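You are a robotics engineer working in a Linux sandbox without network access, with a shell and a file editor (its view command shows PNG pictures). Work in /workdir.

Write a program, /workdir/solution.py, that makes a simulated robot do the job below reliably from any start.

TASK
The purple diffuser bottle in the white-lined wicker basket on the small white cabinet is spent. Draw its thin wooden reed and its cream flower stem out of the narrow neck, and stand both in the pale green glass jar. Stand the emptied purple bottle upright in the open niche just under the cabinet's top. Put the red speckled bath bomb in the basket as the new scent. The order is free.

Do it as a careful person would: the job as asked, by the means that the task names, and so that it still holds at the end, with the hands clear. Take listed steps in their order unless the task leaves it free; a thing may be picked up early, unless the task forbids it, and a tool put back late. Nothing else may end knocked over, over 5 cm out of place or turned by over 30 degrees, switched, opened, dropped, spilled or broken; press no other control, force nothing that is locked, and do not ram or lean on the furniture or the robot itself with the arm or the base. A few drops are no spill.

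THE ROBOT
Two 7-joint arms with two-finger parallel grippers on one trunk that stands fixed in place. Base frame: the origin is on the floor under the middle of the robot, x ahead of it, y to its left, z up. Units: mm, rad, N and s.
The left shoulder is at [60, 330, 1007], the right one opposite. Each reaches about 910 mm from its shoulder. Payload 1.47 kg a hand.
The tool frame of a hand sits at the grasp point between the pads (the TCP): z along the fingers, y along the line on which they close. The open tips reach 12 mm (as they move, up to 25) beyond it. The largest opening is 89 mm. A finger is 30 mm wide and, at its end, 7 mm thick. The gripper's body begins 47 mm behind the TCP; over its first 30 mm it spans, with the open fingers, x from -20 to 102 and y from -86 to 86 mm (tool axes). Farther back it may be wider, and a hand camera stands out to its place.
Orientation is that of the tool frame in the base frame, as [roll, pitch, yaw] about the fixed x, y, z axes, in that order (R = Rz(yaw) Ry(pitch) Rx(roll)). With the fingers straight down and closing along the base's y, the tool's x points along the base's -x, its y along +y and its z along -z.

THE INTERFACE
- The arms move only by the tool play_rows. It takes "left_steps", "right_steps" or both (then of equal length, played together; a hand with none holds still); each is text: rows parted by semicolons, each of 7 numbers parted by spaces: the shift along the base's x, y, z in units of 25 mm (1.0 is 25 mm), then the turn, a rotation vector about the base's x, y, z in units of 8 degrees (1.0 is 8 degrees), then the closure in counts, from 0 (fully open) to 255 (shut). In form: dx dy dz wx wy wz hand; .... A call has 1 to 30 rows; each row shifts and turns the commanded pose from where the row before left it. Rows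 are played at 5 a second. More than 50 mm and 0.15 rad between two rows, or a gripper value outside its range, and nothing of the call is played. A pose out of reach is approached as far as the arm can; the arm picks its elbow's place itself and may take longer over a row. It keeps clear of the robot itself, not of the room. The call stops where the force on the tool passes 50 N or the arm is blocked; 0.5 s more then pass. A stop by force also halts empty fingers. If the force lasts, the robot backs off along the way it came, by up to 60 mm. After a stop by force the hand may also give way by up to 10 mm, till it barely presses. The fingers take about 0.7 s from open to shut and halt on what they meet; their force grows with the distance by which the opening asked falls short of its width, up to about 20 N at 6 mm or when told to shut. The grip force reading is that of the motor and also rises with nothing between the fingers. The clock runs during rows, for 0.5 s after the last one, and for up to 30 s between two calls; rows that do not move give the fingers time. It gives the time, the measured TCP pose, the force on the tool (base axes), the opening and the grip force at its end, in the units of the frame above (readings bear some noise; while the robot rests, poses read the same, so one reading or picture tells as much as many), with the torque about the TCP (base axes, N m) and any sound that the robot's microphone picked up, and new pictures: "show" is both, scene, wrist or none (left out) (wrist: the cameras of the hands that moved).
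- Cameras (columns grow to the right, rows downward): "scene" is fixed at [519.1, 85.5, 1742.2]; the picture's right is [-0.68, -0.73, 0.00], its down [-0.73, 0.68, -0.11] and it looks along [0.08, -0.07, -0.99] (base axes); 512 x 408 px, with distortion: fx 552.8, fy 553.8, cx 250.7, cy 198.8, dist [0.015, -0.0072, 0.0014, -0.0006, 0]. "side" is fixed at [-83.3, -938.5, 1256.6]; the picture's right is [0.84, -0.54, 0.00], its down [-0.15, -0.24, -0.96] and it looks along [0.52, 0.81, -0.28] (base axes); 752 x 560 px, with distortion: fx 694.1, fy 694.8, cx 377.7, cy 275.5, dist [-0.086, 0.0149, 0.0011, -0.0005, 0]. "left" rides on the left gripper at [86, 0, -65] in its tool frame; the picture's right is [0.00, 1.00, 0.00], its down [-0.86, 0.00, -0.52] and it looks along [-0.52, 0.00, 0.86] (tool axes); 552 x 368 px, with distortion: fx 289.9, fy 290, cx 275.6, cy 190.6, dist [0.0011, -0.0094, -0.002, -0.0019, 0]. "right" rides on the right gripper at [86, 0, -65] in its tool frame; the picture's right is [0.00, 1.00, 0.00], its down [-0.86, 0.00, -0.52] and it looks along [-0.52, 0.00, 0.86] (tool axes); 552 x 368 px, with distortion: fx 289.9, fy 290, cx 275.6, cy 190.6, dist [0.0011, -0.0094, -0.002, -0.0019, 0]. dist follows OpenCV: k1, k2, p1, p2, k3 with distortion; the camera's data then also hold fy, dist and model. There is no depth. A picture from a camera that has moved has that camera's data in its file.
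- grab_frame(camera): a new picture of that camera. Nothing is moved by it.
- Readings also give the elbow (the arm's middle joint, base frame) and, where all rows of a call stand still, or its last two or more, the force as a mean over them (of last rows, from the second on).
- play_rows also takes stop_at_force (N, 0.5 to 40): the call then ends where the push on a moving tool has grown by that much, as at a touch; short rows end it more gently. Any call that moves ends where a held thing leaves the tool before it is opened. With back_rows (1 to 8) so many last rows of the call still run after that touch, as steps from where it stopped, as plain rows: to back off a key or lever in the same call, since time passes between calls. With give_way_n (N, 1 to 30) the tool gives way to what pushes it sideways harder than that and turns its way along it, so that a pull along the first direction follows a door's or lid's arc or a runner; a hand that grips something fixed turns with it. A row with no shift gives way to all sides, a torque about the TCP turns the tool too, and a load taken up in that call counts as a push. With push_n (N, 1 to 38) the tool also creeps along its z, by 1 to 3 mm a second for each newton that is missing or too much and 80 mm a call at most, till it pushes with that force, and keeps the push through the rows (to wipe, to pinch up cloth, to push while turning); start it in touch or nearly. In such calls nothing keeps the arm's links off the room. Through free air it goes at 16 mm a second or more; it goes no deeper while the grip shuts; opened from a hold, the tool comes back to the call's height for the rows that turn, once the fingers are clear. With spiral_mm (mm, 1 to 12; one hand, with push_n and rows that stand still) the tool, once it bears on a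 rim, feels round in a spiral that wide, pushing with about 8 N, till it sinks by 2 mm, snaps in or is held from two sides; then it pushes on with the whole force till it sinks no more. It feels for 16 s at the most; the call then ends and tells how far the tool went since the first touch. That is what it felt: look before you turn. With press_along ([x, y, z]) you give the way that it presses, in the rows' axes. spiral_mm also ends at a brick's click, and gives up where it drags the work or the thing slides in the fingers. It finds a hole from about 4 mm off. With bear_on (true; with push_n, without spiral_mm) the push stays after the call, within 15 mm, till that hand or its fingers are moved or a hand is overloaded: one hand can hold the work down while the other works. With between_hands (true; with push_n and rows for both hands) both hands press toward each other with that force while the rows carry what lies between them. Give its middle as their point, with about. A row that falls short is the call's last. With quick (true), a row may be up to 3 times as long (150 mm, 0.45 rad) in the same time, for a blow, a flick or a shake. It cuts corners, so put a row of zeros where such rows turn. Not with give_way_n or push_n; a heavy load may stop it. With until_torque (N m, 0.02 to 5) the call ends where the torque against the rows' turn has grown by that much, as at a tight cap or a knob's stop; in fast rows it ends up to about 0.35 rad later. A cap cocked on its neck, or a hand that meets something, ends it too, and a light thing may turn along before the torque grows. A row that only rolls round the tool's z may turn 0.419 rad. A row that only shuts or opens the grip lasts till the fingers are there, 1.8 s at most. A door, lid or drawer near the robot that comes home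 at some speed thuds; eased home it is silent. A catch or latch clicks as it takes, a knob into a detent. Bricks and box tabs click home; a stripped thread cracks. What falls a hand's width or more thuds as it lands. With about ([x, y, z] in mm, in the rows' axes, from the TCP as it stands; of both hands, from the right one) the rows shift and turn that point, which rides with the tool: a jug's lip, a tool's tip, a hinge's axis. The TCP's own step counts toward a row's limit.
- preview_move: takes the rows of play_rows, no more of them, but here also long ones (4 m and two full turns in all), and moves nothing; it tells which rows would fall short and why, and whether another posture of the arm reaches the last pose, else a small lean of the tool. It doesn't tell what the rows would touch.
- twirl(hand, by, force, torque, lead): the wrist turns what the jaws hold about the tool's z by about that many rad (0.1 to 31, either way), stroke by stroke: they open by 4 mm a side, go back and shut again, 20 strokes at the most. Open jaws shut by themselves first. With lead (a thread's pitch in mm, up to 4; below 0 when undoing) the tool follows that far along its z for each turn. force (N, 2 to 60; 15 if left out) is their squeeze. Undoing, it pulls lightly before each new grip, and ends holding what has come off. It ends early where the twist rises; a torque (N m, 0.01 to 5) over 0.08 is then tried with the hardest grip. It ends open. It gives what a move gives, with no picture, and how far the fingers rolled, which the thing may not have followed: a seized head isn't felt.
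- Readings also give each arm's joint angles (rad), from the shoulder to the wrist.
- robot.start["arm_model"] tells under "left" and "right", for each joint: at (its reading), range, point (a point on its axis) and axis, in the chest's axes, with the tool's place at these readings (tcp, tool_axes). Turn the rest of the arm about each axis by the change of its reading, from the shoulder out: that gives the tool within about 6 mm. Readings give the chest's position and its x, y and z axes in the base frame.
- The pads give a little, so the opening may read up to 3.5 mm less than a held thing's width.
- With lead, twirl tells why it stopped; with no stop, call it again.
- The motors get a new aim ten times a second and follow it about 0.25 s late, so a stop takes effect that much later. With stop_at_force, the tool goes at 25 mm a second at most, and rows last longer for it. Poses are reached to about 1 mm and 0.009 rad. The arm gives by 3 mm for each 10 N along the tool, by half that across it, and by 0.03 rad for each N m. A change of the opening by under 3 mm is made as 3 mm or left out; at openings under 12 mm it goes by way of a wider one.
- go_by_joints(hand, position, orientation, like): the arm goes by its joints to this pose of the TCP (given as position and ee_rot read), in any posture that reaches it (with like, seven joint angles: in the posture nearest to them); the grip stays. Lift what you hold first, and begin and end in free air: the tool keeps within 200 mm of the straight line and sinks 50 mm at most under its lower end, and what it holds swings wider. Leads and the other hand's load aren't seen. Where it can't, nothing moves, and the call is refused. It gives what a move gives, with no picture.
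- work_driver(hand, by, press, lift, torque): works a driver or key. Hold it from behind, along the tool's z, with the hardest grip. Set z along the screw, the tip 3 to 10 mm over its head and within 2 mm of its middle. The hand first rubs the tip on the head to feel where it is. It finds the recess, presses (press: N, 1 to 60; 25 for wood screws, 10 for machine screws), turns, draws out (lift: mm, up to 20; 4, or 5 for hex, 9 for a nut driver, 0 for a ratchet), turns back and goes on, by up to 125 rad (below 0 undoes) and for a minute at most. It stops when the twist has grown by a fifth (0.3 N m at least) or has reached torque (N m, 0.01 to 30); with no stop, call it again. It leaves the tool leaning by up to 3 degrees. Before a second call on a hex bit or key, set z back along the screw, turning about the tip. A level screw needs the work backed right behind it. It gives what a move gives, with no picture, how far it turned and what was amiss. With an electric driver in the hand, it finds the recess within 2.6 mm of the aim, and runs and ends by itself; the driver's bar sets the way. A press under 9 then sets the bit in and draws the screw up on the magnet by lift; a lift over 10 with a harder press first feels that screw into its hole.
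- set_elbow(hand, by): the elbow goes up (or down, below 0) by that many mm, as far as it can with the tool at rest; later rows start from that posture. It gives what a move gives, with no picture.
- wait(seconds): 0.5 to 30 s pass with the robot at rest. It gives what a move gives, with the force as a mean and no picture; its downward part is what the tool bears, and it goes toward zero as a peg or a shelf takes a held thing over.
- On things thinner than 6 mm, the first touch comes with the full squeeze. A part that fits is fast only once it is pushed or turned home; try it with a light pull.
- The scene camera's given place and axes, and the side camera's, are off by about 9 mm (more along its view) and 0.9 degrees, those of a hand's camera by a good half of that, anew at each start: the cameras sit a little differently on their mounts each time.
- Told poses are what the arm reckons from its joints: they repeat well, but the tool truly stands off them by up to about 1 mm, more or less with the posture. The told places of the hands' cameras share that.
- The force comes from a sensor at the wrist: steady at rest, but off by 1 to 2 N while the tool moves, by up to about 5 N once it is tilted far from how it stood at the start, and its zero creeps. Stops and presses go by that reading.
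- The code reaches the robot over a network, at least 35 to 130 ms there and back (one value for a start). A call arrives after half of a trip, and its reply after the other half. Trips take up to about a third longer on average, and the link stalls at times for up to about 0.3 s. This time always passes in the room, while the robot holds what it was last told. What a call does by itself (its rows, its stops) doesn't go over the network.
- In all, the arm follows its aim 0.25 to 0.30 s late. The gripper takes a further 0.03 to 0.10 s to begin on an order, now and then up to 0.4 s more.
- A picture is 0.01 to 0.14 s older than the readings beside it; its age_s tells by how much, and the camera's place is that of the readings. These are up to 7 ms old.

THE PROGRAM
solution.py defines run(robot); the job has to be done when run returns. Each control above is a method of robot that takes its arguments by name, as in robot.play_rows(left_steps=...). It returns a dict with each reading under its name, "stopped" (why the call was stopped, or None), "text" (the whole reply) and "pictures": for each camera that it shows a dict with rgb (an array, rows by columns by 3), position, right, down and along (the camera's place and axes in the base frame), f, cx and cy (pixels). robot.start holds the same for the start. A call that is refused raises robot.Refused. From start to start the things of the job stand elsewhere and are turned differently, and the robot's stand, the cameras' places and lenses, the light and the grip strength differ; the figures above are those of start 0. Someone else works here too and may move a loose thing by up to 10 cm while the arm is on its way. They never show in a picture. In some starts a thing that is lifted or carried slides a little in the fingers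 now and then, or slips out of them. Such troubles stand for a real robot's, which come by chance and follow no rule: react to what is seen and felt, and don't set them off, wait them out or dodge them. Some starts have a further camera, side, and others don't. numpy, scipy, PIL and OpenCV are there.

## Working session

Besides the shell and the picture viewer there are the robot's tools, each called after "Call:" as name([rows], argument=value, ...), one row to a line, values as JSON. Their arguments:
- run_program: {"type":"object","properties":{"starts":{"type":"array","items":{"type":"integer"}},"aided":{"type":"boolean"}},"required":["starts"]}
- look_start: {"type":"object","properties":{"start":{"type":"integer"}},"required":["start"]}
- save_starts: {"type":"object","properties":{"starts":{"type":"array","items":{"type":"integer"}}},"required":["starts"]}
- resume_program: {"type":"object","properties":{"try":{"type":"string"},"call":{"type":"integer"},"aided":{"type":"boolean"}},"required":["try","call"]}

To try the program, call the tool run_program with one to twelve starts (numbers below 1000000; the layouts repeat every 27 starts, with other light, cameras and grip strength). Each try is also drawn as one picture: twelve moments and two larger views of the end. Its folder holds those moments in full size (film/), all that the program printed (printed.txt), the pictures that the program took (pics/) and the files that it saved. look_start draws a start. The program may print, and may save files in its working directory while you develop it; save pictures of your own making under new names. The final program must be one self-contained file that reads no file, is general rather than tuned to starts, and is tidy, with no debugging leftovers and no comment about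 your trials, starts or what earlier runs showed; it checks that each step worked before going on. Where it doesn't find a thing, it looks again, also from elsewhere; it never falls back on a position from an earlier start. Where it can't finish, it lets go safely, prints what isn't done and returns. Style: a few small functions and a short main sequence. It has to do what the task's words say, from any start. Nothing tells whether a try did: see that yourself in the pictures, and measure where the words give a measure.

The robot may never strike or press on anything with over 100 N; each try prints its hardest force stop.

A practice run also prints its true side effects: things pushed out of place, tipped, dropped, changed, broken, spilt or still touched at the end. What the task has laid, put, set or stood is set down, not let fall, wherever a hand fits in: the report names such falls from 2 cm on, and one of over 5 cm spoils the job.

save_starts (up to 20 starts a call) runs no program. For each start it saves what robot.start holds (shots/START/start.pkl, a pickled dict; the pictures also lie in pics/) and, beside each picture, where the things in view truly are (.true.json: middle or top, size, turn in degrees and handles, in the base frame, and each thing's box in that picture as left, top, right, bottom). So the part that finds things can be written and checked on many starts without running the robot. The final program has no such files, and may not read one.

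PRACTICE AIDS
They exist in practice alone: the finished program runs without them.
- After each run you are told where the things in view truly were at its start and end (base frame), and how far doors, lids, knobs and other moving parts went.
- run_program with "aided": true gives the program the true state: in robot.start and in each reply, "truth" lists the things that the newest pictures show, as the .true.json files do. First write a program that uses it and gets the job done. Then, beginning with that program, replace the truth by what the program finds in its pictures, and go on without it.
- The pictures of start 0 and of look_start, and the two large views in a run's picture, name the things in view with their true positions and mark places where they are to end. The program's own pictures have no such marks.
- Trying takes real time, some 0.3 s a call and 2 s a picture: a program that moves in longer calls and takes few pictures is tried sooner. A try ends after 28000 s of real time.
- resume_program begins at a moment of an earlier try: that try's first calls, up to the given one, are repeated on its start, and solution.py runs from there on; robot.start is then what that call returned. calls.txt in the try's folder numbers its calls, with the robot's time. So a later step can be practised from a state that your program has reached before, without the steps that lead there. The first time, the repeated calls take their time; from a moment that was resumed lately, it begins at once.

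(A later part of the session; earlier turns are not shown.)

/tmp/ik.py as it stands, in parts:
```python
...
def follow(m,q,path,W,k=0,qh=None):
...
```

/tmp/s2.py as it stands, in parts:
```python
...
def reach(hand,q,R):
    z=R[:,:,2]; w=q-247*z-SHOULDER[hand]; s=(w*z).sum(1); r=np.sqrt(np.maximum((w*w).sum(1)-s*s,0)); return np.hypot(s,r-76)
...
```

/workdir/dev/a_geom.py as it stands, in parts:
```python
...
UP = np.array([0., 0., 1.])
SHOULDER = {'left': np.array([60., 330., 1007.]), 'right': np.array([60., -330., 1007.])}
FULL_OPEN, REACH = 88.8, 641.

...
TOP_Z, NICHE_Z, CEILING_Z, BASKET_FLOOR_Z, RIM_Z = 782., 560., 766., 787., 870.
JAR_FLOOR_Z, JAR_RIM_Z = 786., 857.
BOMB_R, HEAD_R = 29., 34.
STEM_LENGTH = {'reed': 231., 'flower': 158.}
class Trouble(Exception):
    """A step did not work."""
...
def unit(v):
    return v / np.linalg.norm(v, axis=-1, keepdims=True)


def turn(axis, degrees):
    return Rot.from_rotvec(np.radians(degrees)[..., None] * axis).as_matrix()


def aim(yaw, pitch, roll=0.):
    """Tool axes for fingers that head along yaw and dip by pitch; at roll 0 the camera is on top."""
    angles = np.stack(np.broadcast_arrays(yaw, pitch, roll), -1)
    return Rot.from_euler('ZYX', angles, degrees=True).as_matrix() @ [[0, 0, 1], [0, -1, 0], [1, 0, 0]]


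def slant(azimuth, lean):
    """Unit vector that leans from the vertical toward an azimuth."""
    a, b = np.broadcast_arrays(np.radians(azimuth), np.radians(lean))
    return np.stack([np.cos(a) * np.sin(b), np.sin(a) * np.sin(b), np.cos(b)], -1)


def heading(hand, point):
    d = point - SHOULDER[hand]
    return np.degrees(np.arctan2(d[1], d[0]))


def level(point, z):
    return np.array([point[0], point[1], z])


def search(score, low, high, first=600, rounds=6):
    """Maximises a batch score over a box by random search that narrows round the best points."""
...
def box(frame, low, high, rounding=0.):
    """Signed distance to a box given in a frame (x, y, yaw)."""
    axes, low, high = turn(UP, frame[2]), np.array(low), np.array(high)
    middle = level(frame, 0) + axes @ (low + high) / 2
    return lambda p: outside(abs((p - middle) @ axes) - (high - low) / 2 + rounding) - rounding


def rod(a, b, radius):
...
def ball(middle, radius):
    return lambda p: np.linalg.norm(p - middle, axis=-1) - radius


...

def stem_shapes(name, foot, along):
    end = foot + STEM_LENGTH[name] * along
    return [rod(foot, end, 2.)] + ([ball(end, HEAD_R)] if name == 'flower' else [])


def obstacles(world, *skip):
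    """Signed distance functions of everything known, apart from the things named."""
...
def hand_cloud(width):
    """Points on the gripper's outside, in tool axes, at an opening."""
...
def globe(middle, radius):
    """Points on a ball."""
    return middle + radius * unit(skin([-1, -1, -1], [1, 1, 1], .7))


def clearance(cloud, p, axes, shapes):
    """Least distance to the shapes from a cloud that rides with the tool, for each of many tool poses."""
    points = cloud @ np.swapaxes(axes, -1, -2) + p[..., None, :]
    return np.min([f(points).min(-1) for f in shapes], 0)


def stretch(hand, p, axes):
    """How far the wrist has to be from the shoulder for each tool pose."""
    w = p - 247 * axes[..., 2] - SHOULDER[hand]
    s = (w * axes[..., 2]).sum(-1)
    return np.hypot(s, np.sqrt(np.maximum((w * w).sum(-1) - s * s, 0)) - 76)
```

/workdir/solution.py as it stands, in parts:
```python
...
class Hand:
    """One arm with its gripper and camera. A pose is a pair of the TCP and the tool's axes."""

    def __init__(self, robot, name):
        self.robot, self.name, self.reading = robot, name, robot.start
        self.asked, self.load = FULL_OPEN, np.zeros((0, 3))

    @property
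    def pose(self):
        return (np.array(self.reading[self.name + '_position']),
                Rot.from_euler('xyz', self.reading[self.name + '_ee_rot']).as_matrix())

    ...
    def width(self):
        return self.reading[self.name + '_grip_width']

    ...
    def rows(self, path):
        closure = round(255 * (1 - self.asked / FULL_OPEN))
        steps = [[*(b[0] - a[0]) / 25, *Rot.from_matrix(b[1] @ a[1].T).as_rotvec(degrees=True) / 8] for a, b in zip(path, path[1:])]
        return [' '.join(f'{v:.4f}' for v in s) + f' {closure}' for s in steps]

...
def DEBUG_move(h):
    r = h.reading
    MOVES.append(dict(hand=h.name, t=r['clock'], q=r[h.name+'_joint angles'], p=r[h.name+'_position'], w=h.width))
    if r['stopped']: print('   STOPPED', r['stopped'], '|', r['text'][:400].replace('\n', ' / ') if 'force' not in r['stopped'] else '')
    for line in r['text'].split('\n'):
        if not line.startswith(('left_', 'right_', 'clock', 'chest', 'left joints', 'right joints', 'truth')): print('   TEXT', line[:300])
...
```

View /workdir/v/m.jpg

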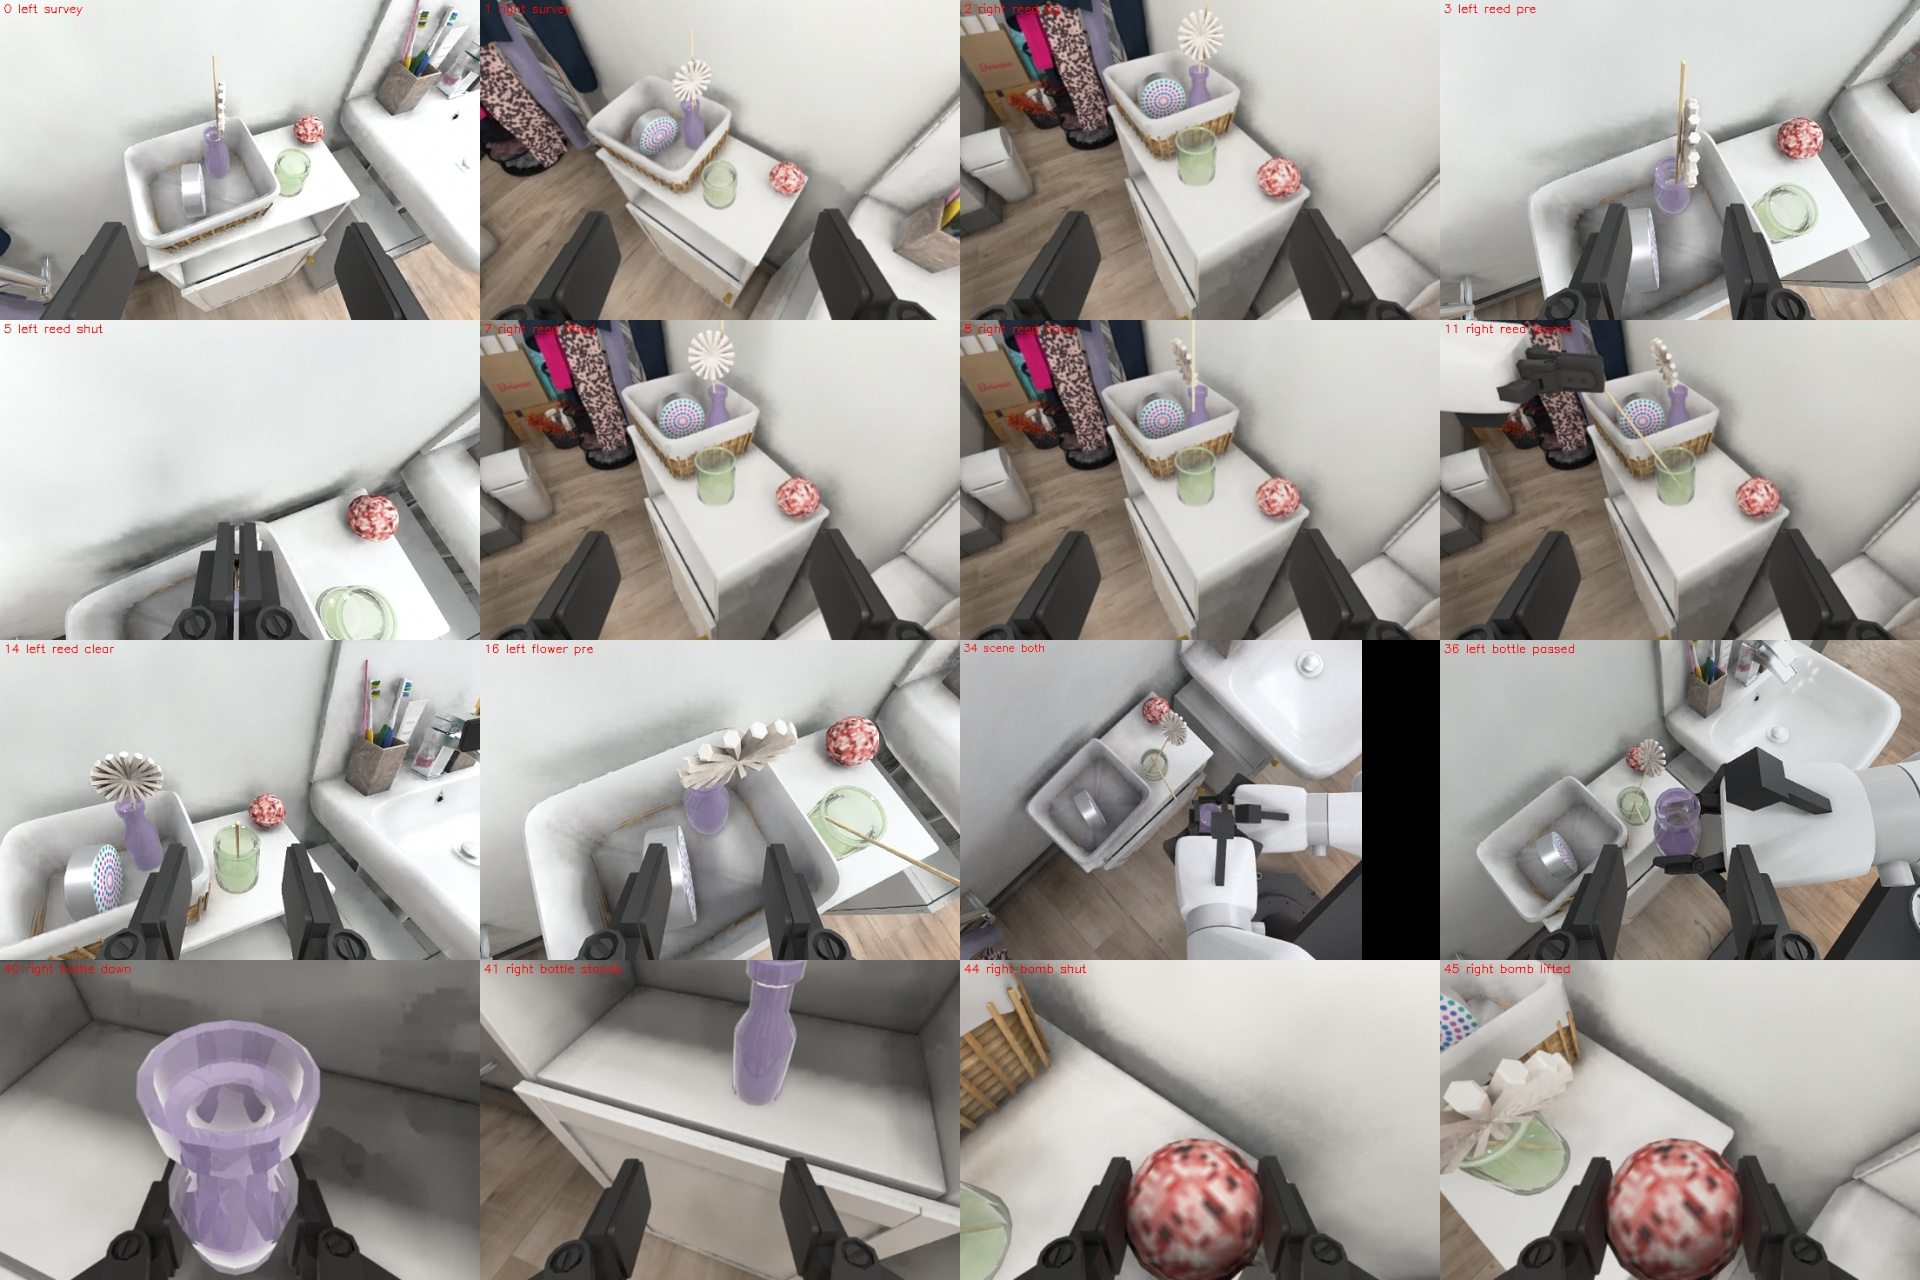

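```bash
cd /workdir; cat > dev/b_rig.py <<'E'


# ---------------------------------------------------------------- the robot

def trace(poses, step, angle):
    """The straight lines through some poses, cut into pieces of at most step mm and angle rad."""
    path = [poses[0]]
    for a, b in zip(poses, poses[1:]):
        twist = Rot.from_matrix(b[1] @ a[1].T).as_rotvec()
        n = max(1, int(np.ceil(max(np.linalg.norm(b[0] - a[0]) / step, np.linalg.norm(twist) / angle))))
        path += [(a[0] + t * (b[0] - a[0]), Rot.from_rotvec(t * twist).as_matrix() @ a[1]) for t in np.arange(1, n + 1) / n]
    return path


def shifted(pose, by):
    return pose[0] + by, pose[1]


class Arm:
    """Kinematics of one arm, for many postures at once."""

    def __init__(self, start, name):
        self.model = {k: np.array(v) for k, v in start['arm_model'][name].items()}
        self.chest = np.array(start['chest position'])
        self.low, self.high = self.model['range'].T

    def chain(self, q):
        """The TCP, the tool's axes, and a point on each joint's axis with its direction."""
        m, axes, origin, points, lines = self.model, np.tile(np.eye(3), (len(q), 1, 1)), self.chest, [], []
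        for point, line, angle in zip(m['point'], unit(m['axis']), (q - m['at']).T):
            points.append(axes @ point + origin)
            lines.append(axes @ line)
            axes = axes @ turn(line, np.degrees(angle))
            origin = points[-1] - axes @ point
        return axes @ m['tcp'] + origin, axes @ m['tool_axes'].T, np.stack(points, 1), np.stack(lines, 1)

    def step(self, q, pose):
        """One step toward a pose with the least joint motion, and the distance that was left."""
        p, axes, points, lines = self.chain(q)
        jacobian = np.concatenate([np.cross(lines, p[:, None] - points) / 300, lines], 2)
        error = np.c_[(pose[0] - p) / 300, Rot.from_matrix(pose[1] @ axes.swapaxes(1, 2)).as_rotvec()]
        move = jacobian @ np.linalg.solve(jacobian.swapaxes(1, 2) @ jacobian + 2e-4 * np.eye(6), error[..., None])
        return np.clip(q + np.clip(move[..., 0], -.4, .4), self.low, self.high), 300 * np.linalg.norm(error, axis=1)

    def postures(self, pose):
        q = np.random.default_rng(0).uniform([-1.5, -1.3, -2, 1, -2, -1.3, -2], [2.5, 1.6, 2, 2.8, 2, 1.5, 2], (90, 7))
        for _ in range(25):
            q, left = self.step(q, pose)
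        return q[left < .5]

    def links(self, q):
        """Points along the middle of the links."""
        _, _, points, lines = self.chain(q)
        bend = points[:, 4] + lines[:, 4] * ((points[:, 3] - points[:, 4]) * lines[:, 4]).sum(1, keepdims=True)
        corners = [points[:, 1], points[:, 2], points[:, 3], bend, points[:, 5]]
        return np.concatenate([np.linspace(a, b, n, axis=1)[:, 1:] for a, b, n in zip(corners, corners[1:], (4, 2, 2, 6))], 1)

    def ease(self, q, poses, shapes):
        """How well each posture carries on through the poses: 0 at best, below -1 when it cannot."""
        worst, swing = np.zeros(len(q)), 0
        for pose in trace(poses, 20, .08):
            before = q
            q, left = self.step(self.step(q, pose)[0], pose)
            margin = np.minimum(q - self.low, self.high - q).min(1)
            room = np.min([f(self.links(q)).min(1) for f in shapes], 0) - LINK_R
            worst = np.min([worst, (margin - .3) / .25, (room - 50) / 45, (3 - left) / 3], 0)
            swing = swing + np.linalg.norm(q - before, axis=1)
        return worst - .02 * swing


class Hand:
    """One arm with its gripper and camera. A pose is a pair of the TCP and the tool's axes."""

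    def __init__(self, robot, name):
        self.robot, self.name, self.reading = robot, name, robot.start
        self.arm, self.other = Arm(robot.start, name), None
        self.asked, self.load = FULL_OPEN, np.zeros((0, 3))

    def read(self, what):
        return np.array(self.reading[f'{self.name}_{what}'])

    @property
    def pose(self):
        return self.read('position'), Rot.from_euler('xyz', self.read('ee_rot')).as_matrix()

    @property
    def width(self):
        return float(self.read('grip_width'))

    def cloud(self):
        return np.vstack([hand_cloud(max(self.width, self.asked)), self.load])

    def shapes(self):
        """The gripper and the arm, as obstacles to the other arm."""
        p, axes = self.pose
        links = self.arm.links(self.read('joint angles')[None])[0]
        return [rod(p - 20 * axes[:, 2], p - 290 * axes[:, 2], 60.), ball(p + axes @ [90, 0, -85], 30.),
                lambda x: np.linalg.norm(x[..., None, :] - links, axis=-1).min(-1) - LINK_R]

    def play(self, path, **options):
        closure = round(255 * (1 - self.asked / FULL_OPEN))
        steps = [[*(b[0] - a[0]) / 25, *Rot.from_matrix(b[1] @ a[1].T).as_rotvec(degrees=True) / 8] for a, b in zip(path, path[1:])]
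        rows = [' '.join(f'{v:.4f}' for v in s) + f' {closure}' for s in steps]
        for i in range(0, len(rows), 30):
            self.reading = self.robot.play_rows(**{self.name + '_steps': ';'.join(rows[i:i + 30])}, **options)
            DEBUG_move(self)
            if self.reading['stopped']:
                break
        return self.reading['stopped']

    def move(self, *poses, step=40., angle=.13):
        """Goes through the poses in straight lines, and has to arrive."""
        stopped = self.play(trace([self.pose, *poses], step, angle))
        DEBUG_arrive(self, poses[-1])
        if stopped or len(trace([self.pose, poses[-1]], 6, .05)) > 2:
            raise Trouble(f'the {self.name} hand did not arrive: {stopped or "out of reach"}')

    def feel(self, pose, force):
        """Creeps to a pose and tells whether it touched something on the way."""
        stopped = self.play(trace([self.pose, pose], 3, .03), stop_at_force=force)
        DEBUG_arrive(self, pose)
        return bool(stopped)

    def grip(self, width):
        self.asked = width
        self.play([self.pose] * 2)
        return self.width

    def route(self, start, goal, shapes):
        """The shortest of some detours that keeps the hand and its load clear and in reach."""
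        cloud = self.cloud()
        wanted = min(25, *(clearance(cloud, *end, shapes) - 2 for end in (start, goal)))
        routes = [[goal]]
        for z in (950, 1000, 1050, 1100, 1150, 1200):
            routes.append([(level(p, max(p[2], z)), axes) for p, axes in (start, goal)] + [goal])
        for back in (0, 40, 80, 120):
            x = min(start[0][0], goal[0][0]) - back
            routes.append([(np.r_[x, p[1:]], axes) for p, axes in (start, goal)] + [goal])

        def cost(route):
            p, axes = map(np.array, zip(*trace([start, *route], 15, .08)))
            lack = max(wanted - clearance(cloud, p, axes, shapes).min(), 0) + max(stretch(self.name, p, axes).max() - REACH, 0)
            return len(p) + 20 * lack
        best = min(routes, key=cost)
        DEBUG_route(self, routes, best, wanted, cost(best), len(trace([start, *best], 15, .08)))
        return best

    def prepare(self, poses, shapes):
        """Takes another posture, with the tool ending where it is, if the present one would not carry on well."""
        now, poses = self.read('joint angles'), [self.pose, *poses]
        around = shapes + self.other.shapes() + TRUNK
        present = self.arm.ease(now[None], poses, around)[0]
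        if present > -.55:
            return DEBUG_posture(self, present, None, None)
        q = self.arm.postures(self.pose)
        score = self.arm.ease(q, poses, around) - .03 * np.linalg.norm(q - now, axis=1)
        for t in np.arange(1, 8) / 8:
            passing = now + t * (q - now)
            p, axes = self.arm.chain(passing)[:2]
            room = np.minimum(clearance(self.cloud(), p, axes, around), np.min([f(self.arm.links(passing)).min(1) for f in around], 0) - LINK_R)
            score[(room < 20) | (np.linalg.norm(p - self.pose[0], axis=1) > 150) | (p[:, 2] < self.pose[0][2] - 40)] = -np.inf
        DEBUG_posture(self, present, score.max(), q[score.argmax()])
        if score.max() > present + .15:
            self.reading = self.robot.go_by_joints(hand=self.name, position=self.read('position').tolist(),
                                                   orientation=self.read('ee_rot').tolist(), like=q[score.argmax()].tolist())
            DEBUG_move(self); DEBUG_arrive(self, poses[0])

    def travel(self, goal, shapes, then=(), step=40.):
        """Goes to a pose round the obstacles, in a posture that also suits the poses to follow."""
        route = self.route(self.pose, goal, shapes + self.other.shapes()[:2])
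        self.prepare([*route, *then], shapes)
        self.move(*route, step=step)

    def unfold(self, y):
        """From the start pose, turns the camera to the front and takes up the rest pose."""
        p, axes = np.array([370., y, 1170.]), self.pose[1]
        way = -np.sign(self.read('joint angles')[6] * self.arm.chain(self.read('joint angles')[None])[3][0, 6, 2])
        self.move((p, axes))
        self.move(*[(p, turn(UP, way * a) @ axes) for a in (90., 180.)], angle=.14)
E
python3 - <<'E'
p='/workdir/dev/a_geom.py'; s=open(p).read()
s=s.replace("FULL_OPEN, REACH = 88.8, 641.","FULL_OPEN, REACH, LINK_R = 88.8, 641., 58.")
s=s.replace("def stem_shapes(","TRUNK = [box([0, 0, 0], [-110, -450, 690], [110, 450, 745]), rod(0 * UP, 745 * UP, 80.)]\n\n\ndef stem_shapes(")
open(p,'w').write(s)
E
cat > dev/z_debug.py <<'E'


import pickle
LOG = []
MOVES = []
SEEN = {}
NAMES = ('niche', 'basket', 'jar', 'bomb', 'bottle', 'tin', 'reed', 'flower')
HANDS = {}
def DEBUG_truth(rep, tag):
    for t in rep.get('truth') or []:
        n = t['name'].split()[-1]
        if n not in NAMES: continue
        c = np.array(t.get('centre', t.get('top')))
        if 'centre' not in t: c[2] = {'jar': 820, 'basket': 826}.get(n, c[2])
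        old = SEEN.get(n)
        rel = {}
        for k, h in HANDS.items():
            p, R = h.pose
            if h.asked == 0 and np.linalg.norm(c - p) < 125: rel[k] = R.T @ (c - p)
        SEEN[n] = dict(t, c=c, rel=rel)
        if old is None or np.linalg.norm(old['c'] - c) < 1.8: 
            if old is not None: SEEN[n]['c'] = old['c']
            continue
        both = [k for k in rel if k in old['rel']]
        if both and min(np.linalg.norm(rel[k] - old['rel'][k]) for k in both) < 2.5: continue
        print(f"  !! t{rep.get('clock', 0):.0f} {tag}: {n} {old['c']} -> {c} yaw {t.get('yaw')} tilt {t.get('tilt')} z {t.get('foot_top_z')}", *[f'inhand {old["rel"][k]}->{rel[k]}' for k in both])
def DEBUG_move(h):
    r = h.reading; HANDS[h.name] = h
    MOVES.append(dict(hand=h.name, t=r['clock'], q=r[h.name+'_joint angles'], p=r[h.name+'_position'], w=h.width))
    for line in r['text'].split('\n'):
        if not line.startswith(('left_', 'right_', 'clock', 'chest', 'left joints', 'right joints', 'truth')) and 'as much as was asked' not in line: print('  !! TEXT', f"t{r['clock']:.0f}", line[:200])
    DEBUG_truth(r, 'move')
def DEBUG_arrive(h, goal):
    p, R = h.pose; r = h.reading
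    e = np.linalg.norm(p-goal[0]); a = Rot.from_matrix(R @ goal[1].T).magnitude()
    print(f"   t{r['clock']:.0f} {h.name[0]} at {p.round(0)} err {e:.1f} {np.degrees(a):.1f} q {np.round(r[h.name+'_joint angles'], 1)} F {r[h.name+'_wrist_force']} w {h.width} g {r[h.name+'_grip_force']}")
def DEBUG_route(h, routes, best, wanted, cost, n):
    print('  ', '!!' if cost - n > 60 else '', 'route', h.name, [r is best for r in routes].index(True), 'wanted', round(float(wanted)), 'lack', round(float(cost - n) / 20, 1))
def DEBUG_posture(h, present, best, q):
    print('  ', '!!' if max(present, -9 if best is None else best) < -.9 else '', 'posture', h.name, round(present, 2), best if best is None else round(best, 2), q)
def DEBUG_pic(tag, cam, rep):
    LOG.append(dict(tag=tag, cam=cam, pic=rep['pictures'][cam], truth=rep.get('truth'), t=rep.get('clock'),
                    read={k: v for k, v in rep.items() if k.startswith(('left_', 'right_'))}))
    DEBUG_truth(rep, tag)
def DEBUG_save(robot):
    pickle.dump(LOG, open('log.pkl', 'wb')); pickle.dump(dict(moves=MOVES, start=robot.start), open('moves.pkl', 'wb'))
    print('.' * 2600 if False else '')
np.set_printoptions(precision=1, suppress=True, linewidth=200)
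E
cat > dev/d_aided.py <<'E'


def snap(robot, cam, tag):
    rep = robot.grab_frame(camera=cam); DEBUG_pic(tag, cam, rep); return rep

def refresh(robot, world, tag, *cams):
    for cam in cams: snap(robot, cam, tag)
    for n, t in SEEN.items():
        c = np.array(t.get('centre', t.get('top')))
        if n == 'niche': world['cabinet'] = np.r_[c[:2], 0]
        if n == 'basket': world['basket'] = np.r_[c[:2], 3]
        if n == 'jar': world['jar'] = level(c, TOP_Z)
        if n == 'bomb': world['bomb'] = c + UP
        if n == 'bottle': world['bottle'] = c - 54 * UP
        if n == 'tin': world['tin'] = (c, slant(t['yaw'] + 90, 90))
    for n in STEM_LENGTH:
        t = SEEN[n]; c = np.array(t['centre'])
        if n == 'flower': world['fyaw'] = t['yaw']
        if t['foot_top_z'][0] > 800: continue
        if np.linalg.norm((c - world['bottle'])[:2]) < 25 or t['tilt'] < 20:
            d = c - world['bottle']; u = slant(np.degrees(np.arctan2(d[1], d[0])), t['tilt'])
        else:
            d = c - world['jar']; u = slant(np.degrees(np.arctan2(d[1], d[0])), t['tilt'])
        world[n] = (c - u * (115.5 if n == 'reed' else 96), u)
    world.setdefault('basket', np.r_[world['bottle'][:2] + [-40, 40], 3])
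    world.setdefault('tin', (level(world['basket'], 829) + [-10, 15, 0], slant(78, 90)))

def viewpoint(target, yaw, pitch, distance, z):
    axes = aim(yaw, pitch)
    return level(target - distance * slant(yaw, 90), z) - axes @ [86, 0, -65], axes

def overview(hand, world):
    return viewpoint(world['bottle'] + [0, -50, 0], *{'left': (-20, 25, 280), 'right': (45, 22, 310)}[hand.name], 1190)

def exit_way(axes, swing):
    return (axes @ (slant(0, swing) * [1, 1, -1])[..., None])[..., 0]

def plan_bomb(hand, world, placing, skip, depth=8):
    shapes = obstacles(world, 'bomb', *skip)
    cloud = hand_cloud(66 if placing else 72)
    def poses(x):
        axes = aim(x[..., 0], x[..., 1], x[..., 2])
        if placing:
            middle = level(world['basket'], BASKET_FLOOR_Z + BOMB_R) + x[..., 5:8] @ turn(UP, world['basket'][2]).T
        else:
            middle = world['bomb'] + 0 * axes[..., 0]
        return middle - x[..., 3:4] * axes[..., 2], axes, exit_way(axes, x[..., 4]), middle
    def score(x):
        p, axes, out, middle = poses(x)
        s = np.minimum(REACH - np.maximum(stretch(hand.name, p, axes), stretch(hand.name, p + 90 * out, axes)), 0) - 30
        ok = s >= -30
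        room = [clearance(cloud, p[ok] + d * out[ok], axes[ok], shapes) for d in (0, 20, 45, 80)]
        room += [np.min([f(middle[ok] + d * out[ok]) for f in shapes], 0) - BOMB_R + 4 for d in (20, 45, 70, 100)]
        if placing: room.append(np.min([f(middle[ok] + 15 * UP) for f in shapes], 0) - BOMB_R + 2)
        s[ok] = np.minimum(np.min(room, 0), 14) - .4 * (x[ok, 3] - 4) * (not placing) - (.3 * x[ok, 7] if placing else 0) - .005 * abs(x[ok, 2])
        return s
    h = heading(hand.name, level(world['basket'], 0) if placing else world['bomb'])
    low, high = [h - 40, 30, -120, 4, -25], [h + 40, 88, 120, 12, 25]
    if placing:
        low[3] = high[3] = depth
        low, high = low + [-45, -60, 0], high + [45, 60, 12]
    x, s = search(score, low, high)
    print('   plan bomb', placing, x.round(), round(s, 1))
    return (*poses(x), x)

def lip_grasp(world):
    axes = aim(heading('left', world['bottle']), 35)
    return world['bottle'] + 101 * UP - 8 * axes[:, 2], axes

def reserved(R, world):
    clouds = []
    for p, axes, out in (plan_bomb(R, world, False, ['reed', 'flower'])[:3], plan_bomb(R, world, True, ['reed', 'flower', 'bottle'])[:3], (*lip_grasp(world), -lip_grasp(world)[1][:, 2])):
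        clouds += [hand_cloud(72) @ axes.T + p + d * out for d in (0, 50, 100)]
    return np.vstack(clouds)

def in_jar(jar, azimuth):
    return level(jar, 787) - 22 * slant(azimuth, 90), slant(azimuth, 34)

def plan_release(L, world, name, f_tool, upright, keep):
    shapes = obstacles(world, name) + L.other.shapes()[:2]
    fixed = obstacles(world, 'jar', 'reed', 'flower', 'cabinet')
    best = None
    for az in range(0, 360, 15):
        foot, u = in_jar(world['jar'], az)
        free = min(f(keep).min() for f in stem_shapes(name, foot, u))
        top = foot + np.outer(np.linspace(100, STEM_LENGTH[name], 6), u)
        free = min(free, min(f(top).min() for f in fixed + (stem_shapes('flower', *world['flower']) if name == 'reed' else [])) - (HEAD_R if name == 'flower' else 0) + 5)
        for dy in (-15, 0, 15, 30):
            axes0 = turn(UP, heading('left', world['jar']) + dy - np.degrees(np.arctan2(upright[1, 2], upright[0, 2]))) @ upright
            axes = turn(slant(az + 90, 90), 28) @ axes0
            p = level(world['jar'], JAR_FLOOR_Z + 2) - 18 * slant(az, 90) - axes @ f_tool
            p0 = level(world['jar'], 900) - axes0 @ f_tool
            room = min(clearance(hand_cloud(50), p - d * axes[:, 2], axes, shapes) for d in (0, 60))
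            s = min(free, 40) + min(room, 25) * 1.5 + 3 * min(REACH - 10 - max(stretch('left', p, axes), stretch('left', p0, axes0)), 0) - abs(dy) / 10
            if best is None or s > best[0]: best = (s, az, dy, free, room, axes0, (p, axes))
    print('   release', name, np.round(best[:5]))
    return best[1], best[5], best[6]

def stem_grasp(world, name):
    foot, along = world[name]
    tilt = Rot.align_vectors([along], [UP])[0].as_matrix()
    if name == 'reed':
        axes = tilt @ aim(heading('left', foot), 35)
        return foot + 208 * along - 8 * axes[:, 2], axes, foot
    yaw = (world['fyaw'] + 110) % 180 - 110
    axes = tilt @ aim(yaw, 35)
    return foot + 160 * along - 34 * tilt @ slant(yaw, 90), axes, foot + 5 * slant(yaw + 90, 90)

def move_stem(robot, L, R, world, name):
    L.travel(overview(L, world), obstacles(world)); R.travel(overview(R, world), obstacles(world)); refresh(robot, world, name + ' survey', 'left', 'right', 'scene')
    keep = reserved(R, world)
    p, axes, foot = stem_grasp(world, name)
    tilt = Rot.align_vectors([world[name][1]], [UP])[0].as_matrix()
    f_tool = axes.T @ (foot - p)
    def carry(foot, axes): return foot - axes @ f_tool, axes
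    az, axes0, end = plan_release(L, world, name, f_tool, tilt.T @ axes, keep)
    L.asked = 44
    L.travel((p - 90 * level(axes[:, 2], 0), axes), obstacles(world), then=[(p, axes), (p + 135 * UP, axes), carry(level(world['jar'], 930), axes0), end]); refresh(robot, world, name + ' pre', 'left', 'right')
    p, axes, foot = stem_grasp(world, name)
    upright = Rot.align_vectors([world[name][1]], [UP])[0].as_matrix().T @ axes
    f_tool = axes.T @ (foot - p)
    L.move((p - 30 * axes[:, 2], axes), (p, axes), step=15); L.grip(0); print('   held', L.width, L.reading['left_grip_force']); refresh(robot, world, name + ' shut', 'left', 'right')
    L.move(carry(world['bottle'] + 16 * UP, upright), carry(world['bottle'] + 140 * UP, upright), step=15); refresh(robot, world, name + ' lifted', 'right', 'scene')
    L.load = np.linspace(f_tool, 0, 20)
    R.travel(viewpoint(world['jar'], 62, 15, 290, 1110), obstacles(world, name)); refresh(robot, world, name + ' bg', 'right')
    az, axes0, end = plan_release(L, world, name, f_tool, upright, keep)
    L.travel(carry(level(world['jar'], 905), axes0), obstacles(world, name), step=25, then=[end]); refresh(robot, world, name + ' hover', 'right', 'left', 'scene')
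    az, axes0, end = plan_release(L, world, name, f_tool, upright, keep)
    jar = world['jar']
    L.move(carry(level(jar, 875), axes0), step=25); snap(robot, 'right', name + ' over')
    L.move(carry(level(jar, 797), axes0), end, step=12, angle=.07); refresh(robot, world, name + ' leaned', 'right')
    L.grip(44 if name == 'reed' else 60); L.load = np.zeros((0, 3))
    L.move(shifted(end, -70 * end[1][:, 2]), step=15); refresh(robot, world, name + ' clear', 'right', 'left')

def move_bottle(robot, L, R, world):
    L.travel(overview(L, world), obstacles(world)); R.travel(overview(R, world), obstacles(world)); refresh(robot, world, 'bottle survey', 'left', 'right', 'scene')
    R.travel((np.array([420., -170, 1100]), aim(45, 20)), obstacles(world))
    p, axes = lip_grasp(world)
    S = np.array([500., 0, 1020]); sa = aim(-45, 35); base = axes.T @ (world['bottle'] - p)
    L.asked = 56
    L.travel((p - 100 * axes[:, 2], axes), obstacles(world), then=[(p, axes), (p + 230 * UP, axes), (S - sa @ base, sa)]); refresh(robot, world, 'bottle pre', 'left')
    p, axes = lip_grasp(world)
    L.move((p, axes), step=15); L.grip(0); print('   held', L.width); refresh(robot, world, 'bottle shut', 'left')
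    L.move((p + 110 * UP, axes), step=15); refresh(robot, world, 'bottle lifted', 'scene', 'left')
    L.load = np.vstack([globe(base * k, 24) for k in (.4, .8)])
    L.travel((S - sa @ base, sa), obstacles(world, 'bottle'), step=25); refresh(robot, world, 'bottle station', 'right', 'left')
    ra = aim(45, 22); q = world['bottle'] + 33 * UP - 3 * ra[:, 2]
    base = ra.T @ (world['bottle'] - q)
    spot = level(world['cabinet'], NICHE_Z) + [-45, -30, 0]
    na = aim(20, 22)
    end = (spot - na @ base, na)
    out = shifted(end, [-130, -10, 25])
    R.asked = 70
    R.move((q - 70 * ra[:, 2], ra)); refresh(robot, world, 'bottle take', 'right')
    R.move((q, ra), step=15); R.grip(0); print('   held', R.width); snap(robot, 'right', 'both')
    L.grip(48); L.load = np.zeros((0, 3)); p, axes = L.pose
    L.move((p - 80 * axes[:, 2] + 20 * UP, axes), step=20); refresh(robot, world, 'bottle passed', 'left', 'right')
    L.move((np.array([420., 240, 1100]), aim(-20, 30)))
    R.load = np.vstack([globe(base + ra.T @ UP * k, 22) for k in (22, 60, 88)])
    R.travel(out, obstacles(world, 'bottle'), step=30, then=[end]); snap(robot, 'right', 'niche front')
    R.move(shifted(end, 12 * UP), step=20)
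    print('   touch', R.feel(shifted(end, -8 * UP), 4)); refresh(robot, world, 'bottle down', 'right')
    R.grip(64); R.load = np.zeros((0, 3))
    R.move(shifted(R.pose, -50 * na[:, 2]), out, step=20); refresh(robot, world, 'bottle stands', 'right')

def move_bomb(robot, L, R, world):
    R.travel(overview(R, world), obstacles(world)); L.travel(overview(L, world), obstacles(world)); refresh(robot, world, 'bomb survey', 'left', 'right', 'scene')
    L.move(shifted(L.pose, [-40, 110, 0]))
    p, axes, out, middle, x = plan_bomb(R, world, False, [])
    R.asked = 72
    R.travel((p + 90 * out, axes), obstacles(world), then=[(p, axes)]); refresh(robot, world, 'bomb pre', 'right', 'left')
    if np.linalg.norm(world['bomb'] - middle) > 3:
        p, axes, out, middle, x = plan_bomb(R, world, False, [])
        R.travel((p + 90 * out, axes), obstacles(world), then=[(p, axes)])
    R.move((p, axes), step=12); R.grip(0); print('   held', R.width); refresh(robot, world, 'bomb shut', 'right')
    R.move((p + 100 * out, axes), step=15); refresh(robot, world, 'bomb lifted', 'right')
    R.load = globe([0, 0, x[3]], BOMB_R)
    p, axes, out, middle, x = plan_bomb(R, world, True, [], x[3])
    high = (level(middle, 1040) - 90 * slant(30, 90), aim(30, 45))
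    R.travel(high, obstacles(world, 'bomb'), step=25); refresh(robot, world, 'bomb high', 'right')
    R.travel((p + 100 * out, axes), obstacles(world, 'bomb'), step=25, then=[(p, axes)]); refresh(robot, world, 'bomb over', 'right', 'left')
    R.move((p + 20 * out, axes), step=15); print('   touch', R.feel((p, axes), 5)); refresh(robot, world, 'bomb down', 'left')
    R.grip(66); R.load = np.zeros((0, 3))
    R.move((p + 100 * out, axes), step=12); refresh(robot, world, 'bomb in', 'right')
    R.travel(overview(R, world | {'bottle': level(world['basket'], 0) + [40, -40, 0]}), obstacles(world)); refresh(robot, world, 'end', 'right', 'left', 'scene')

def run(robot):
    L, R = Hand(robot, 'left'), Hand(robot, 'right'); L.other, R.other = R, L
    world = {}
    try:
        DEBUG_truth(robot.start, 'start'); refresh(robot, world, None)
        home = world['bottle'].copy()
        global overview
        plain = overview
        overview = lambda hand, w: plain(hand, {'bottle': level(w['basket'], 0) + [40, -40, 0]})
        R.move((np.array([370., -220, 1170]), R.pose[1]))
        L.unfold(220); R.unfold(-220)
        move_stem(robot, L, R, world, 'flower')
        move_stem(robot, L, R, world, 'reed')
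        move_bottle(robot, L, R, world)
        move_bomb(robot, L, R, world)
    except Exception as e:
        import traceback; print('  !! FAIL', traceback.format_exc()[-500:])
    finally:
        DEBUG_save(robot)
E
cat >> dev/z_debug.py <<'E'
import builtins
_out = open('trace.txt', 'w')
def print(*a, **k):
    builtins.print(*a, file=_out, flush=True)
E
cat dev/a_geom.py dev/b_rig.py dev/z_debug.py dev/d_aided.py > solution.py; cd /tmp; python3 -c "import sys; sys.path.insert(0,'/workdir'); import solution"
```

```text
(no output)
```

Call:
run_program(starts=[23,15], aided=true)

```text
start 23: the program ran to its end; ended at 143 s after 110 calls; force stops 0; side effects: none; picture: runs/007_start23/film.png
truly, at the start (base frame, mm): diffuser reed middle [829.0, 112.0, 908.0], turned 25.0 degrees; cutting jar top [729.0, -98.0, 786.0], turned -50.0 degrees; diffuser flower middle [821.0, 109.0, 889.0], turned -20.0 degrees; reed diffuser bottle middle [825.0, 120.0, 841.0], turned -20.0 degrees; side cabinet niche top [790.0, 45.0, 560.0], turned -90.0 degrees; bath bomb middle [840.0, -86.0, 810.0], turned 29.0 degrees; wicker basket top [785.0, 160.0, 787.0], turned 0.0 degrees
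truly, at the end (base frame, mm): diffuser reed middle [701.0, -126.0, 884.0], turned 35.0 degrees; cutting jar top [727.0, -98.0, 786.0], turned -50.0 degrees; diffuser flower middle [698.0, -86.0, 865.0], turned -107.0 degrees; reed diffuser bottle middle [747.0, 17.0, 614.0], turned -79.0 degrees; side cabinet niche top [790.0, 45.0, 560.0], turned -90.0 degrees; bath bomb middle [840.0, -86.0, 810.0], turned 29.0 degrees; wicker basket top [785.0, 160.0, 787.0], turned 0.0 degrees; cutting jar middle [727.0, -98.0, 820.0], turned -50.0 degrees; toothbrush middle [865.0, -331.0, 900.0], turned -59.0 degrees; tongue cleaner middle [877.0, -320.0, 913.0], turned 1.0 degrees; toothbrush middle [857.0, -369.0, 899.0], turned -23.0 degrees; toothbrush middle [875.0, -369.0, 898.0], turned 29.0 degrees; toothbrush holder middle [852.0, -345.0, 849.0], turned 0.0 degrees; wicker basket middle [785.0, 160.0, 826.0], turned 3.0 degrees; patterned tin middle [775.0, 175.0, 829.0], turned -12.0 degrees; empty toothpaste tube middle [872.0, -425.0, 875.0], turned -90.0 degrees
truly, parts that move: basin tap lever turns from 0 (shut) to 25 (open) degrees: -0 at the start, -0 to -0 on the way, -0 at the end; tap head turns from -40 (shut) to 40 (open) degrees: -0 at the start, -0 to -0 on the way, -0 at the end; pop-up plug slides from 0 (shut) to 11 (open) mm: -0 at the start, -0 to -0 on the way, -0 at the end; side cabinet door turns from 0 (shut) to 105 (open) degrees: 0 at the start, 0 to 0 on the way, 0 at the end; far basin cupboard door turns from 0 (shut) to 100 (open) degrees: 0 at the start, 0 to 0 on the way, 0 at the end

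start 15: the program ran to its end; ended at 116 s after 96 calls; force stops 0; side effects: reed diffuser is still touched; picture: runs/007_start15/film.png
truly, at the start (base frame, mm): diffuser reed middle [629.0, 67.0, 908.0], turned 25.0 degrees; cutting jar top [527.0, -52.0, 786.0], turned 23.0 degrees; diffuser flower middle [621.0, 64.0, 889.0], turned -20.0 degrees; reed diffuser bottle middle [625.0, 75.0, 841.0], turned -20.0 degrees; side cabinet niche top [590.0, 95.0, 560.0], turned -90.0 degrees; bath bomb middle [640.0, -70.0, 810.0], turned 0.0 degrees; wicker basket top [585.0, 115.0, 787.0], turned 0.0 degrees; patterned tin middle [575.0, 130.0, 829.0], turned -12.0 degrees; wicker basket middle [585.0, 115.0, 826.0], turned 3.0 degrees; cutting jar middle [527.0, -52.0, 820.0], turned 23.0 degrees; toothbrush middle [665.0, -281.0, 900.0], turned -59.0 degrees; tongue cleaner middle [677.0, -270.0, 913.0], turned 1.0 degrees; toothbrush middle [657.0, -319.0, 899.0], turned -23.0 degrees; toothbrush middle [675.0, -319.0, 898.0], turned 29.0 degrees
truly, at the end (base frame, mm): diffuser reed middle [532.0, -89.0, 886.0], turned 18.0 degrees; cutting jar top [531.0, -50.0, 786.0], turned 24.0 degrees; diffuser flower middle [503.0, -65.0, 865.0], turned -63.0 degrees; reed diffuser bottle middle [415.0, 56.0, 783.0], turned -61.0 degrees; bath bomb middle [640.0, -70.0, 810.0], turned 0.0 degrees; cutting jar middle [531.0, -50.0, 820.0], turned 24.0 degrees; wicker basket middle [585.0, 115.0, 826.0], turned 3.0 degrees; patterned tin middle [575.0, 130.0, 829.0], turned -12.0 degrees; toothbrush holder middle [652.0, -295.0, 849.0], turned 0.0 degrees; tongue cleaner middle [677.0, -270.0, 913.0], turned 1.0 degrees; toothbrush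 middle [665.0, -281.0, 900.0], turned -59.0 degrees
truly, parts that move: basin tap lever turns from 0 (shut) to 25 (open) degrees: -0 at the start, -0 to -0 on the way, -0 at the end; tap head turns from -40 (shut) to 40 (open) degrees: -0 at the start, -0 to -0 on the way, -0 at the end; pop-up plug slides from 0 (shut) to 11 (open) mm: -0 at the start, -0 to -0 on the way, -0 at the end
```

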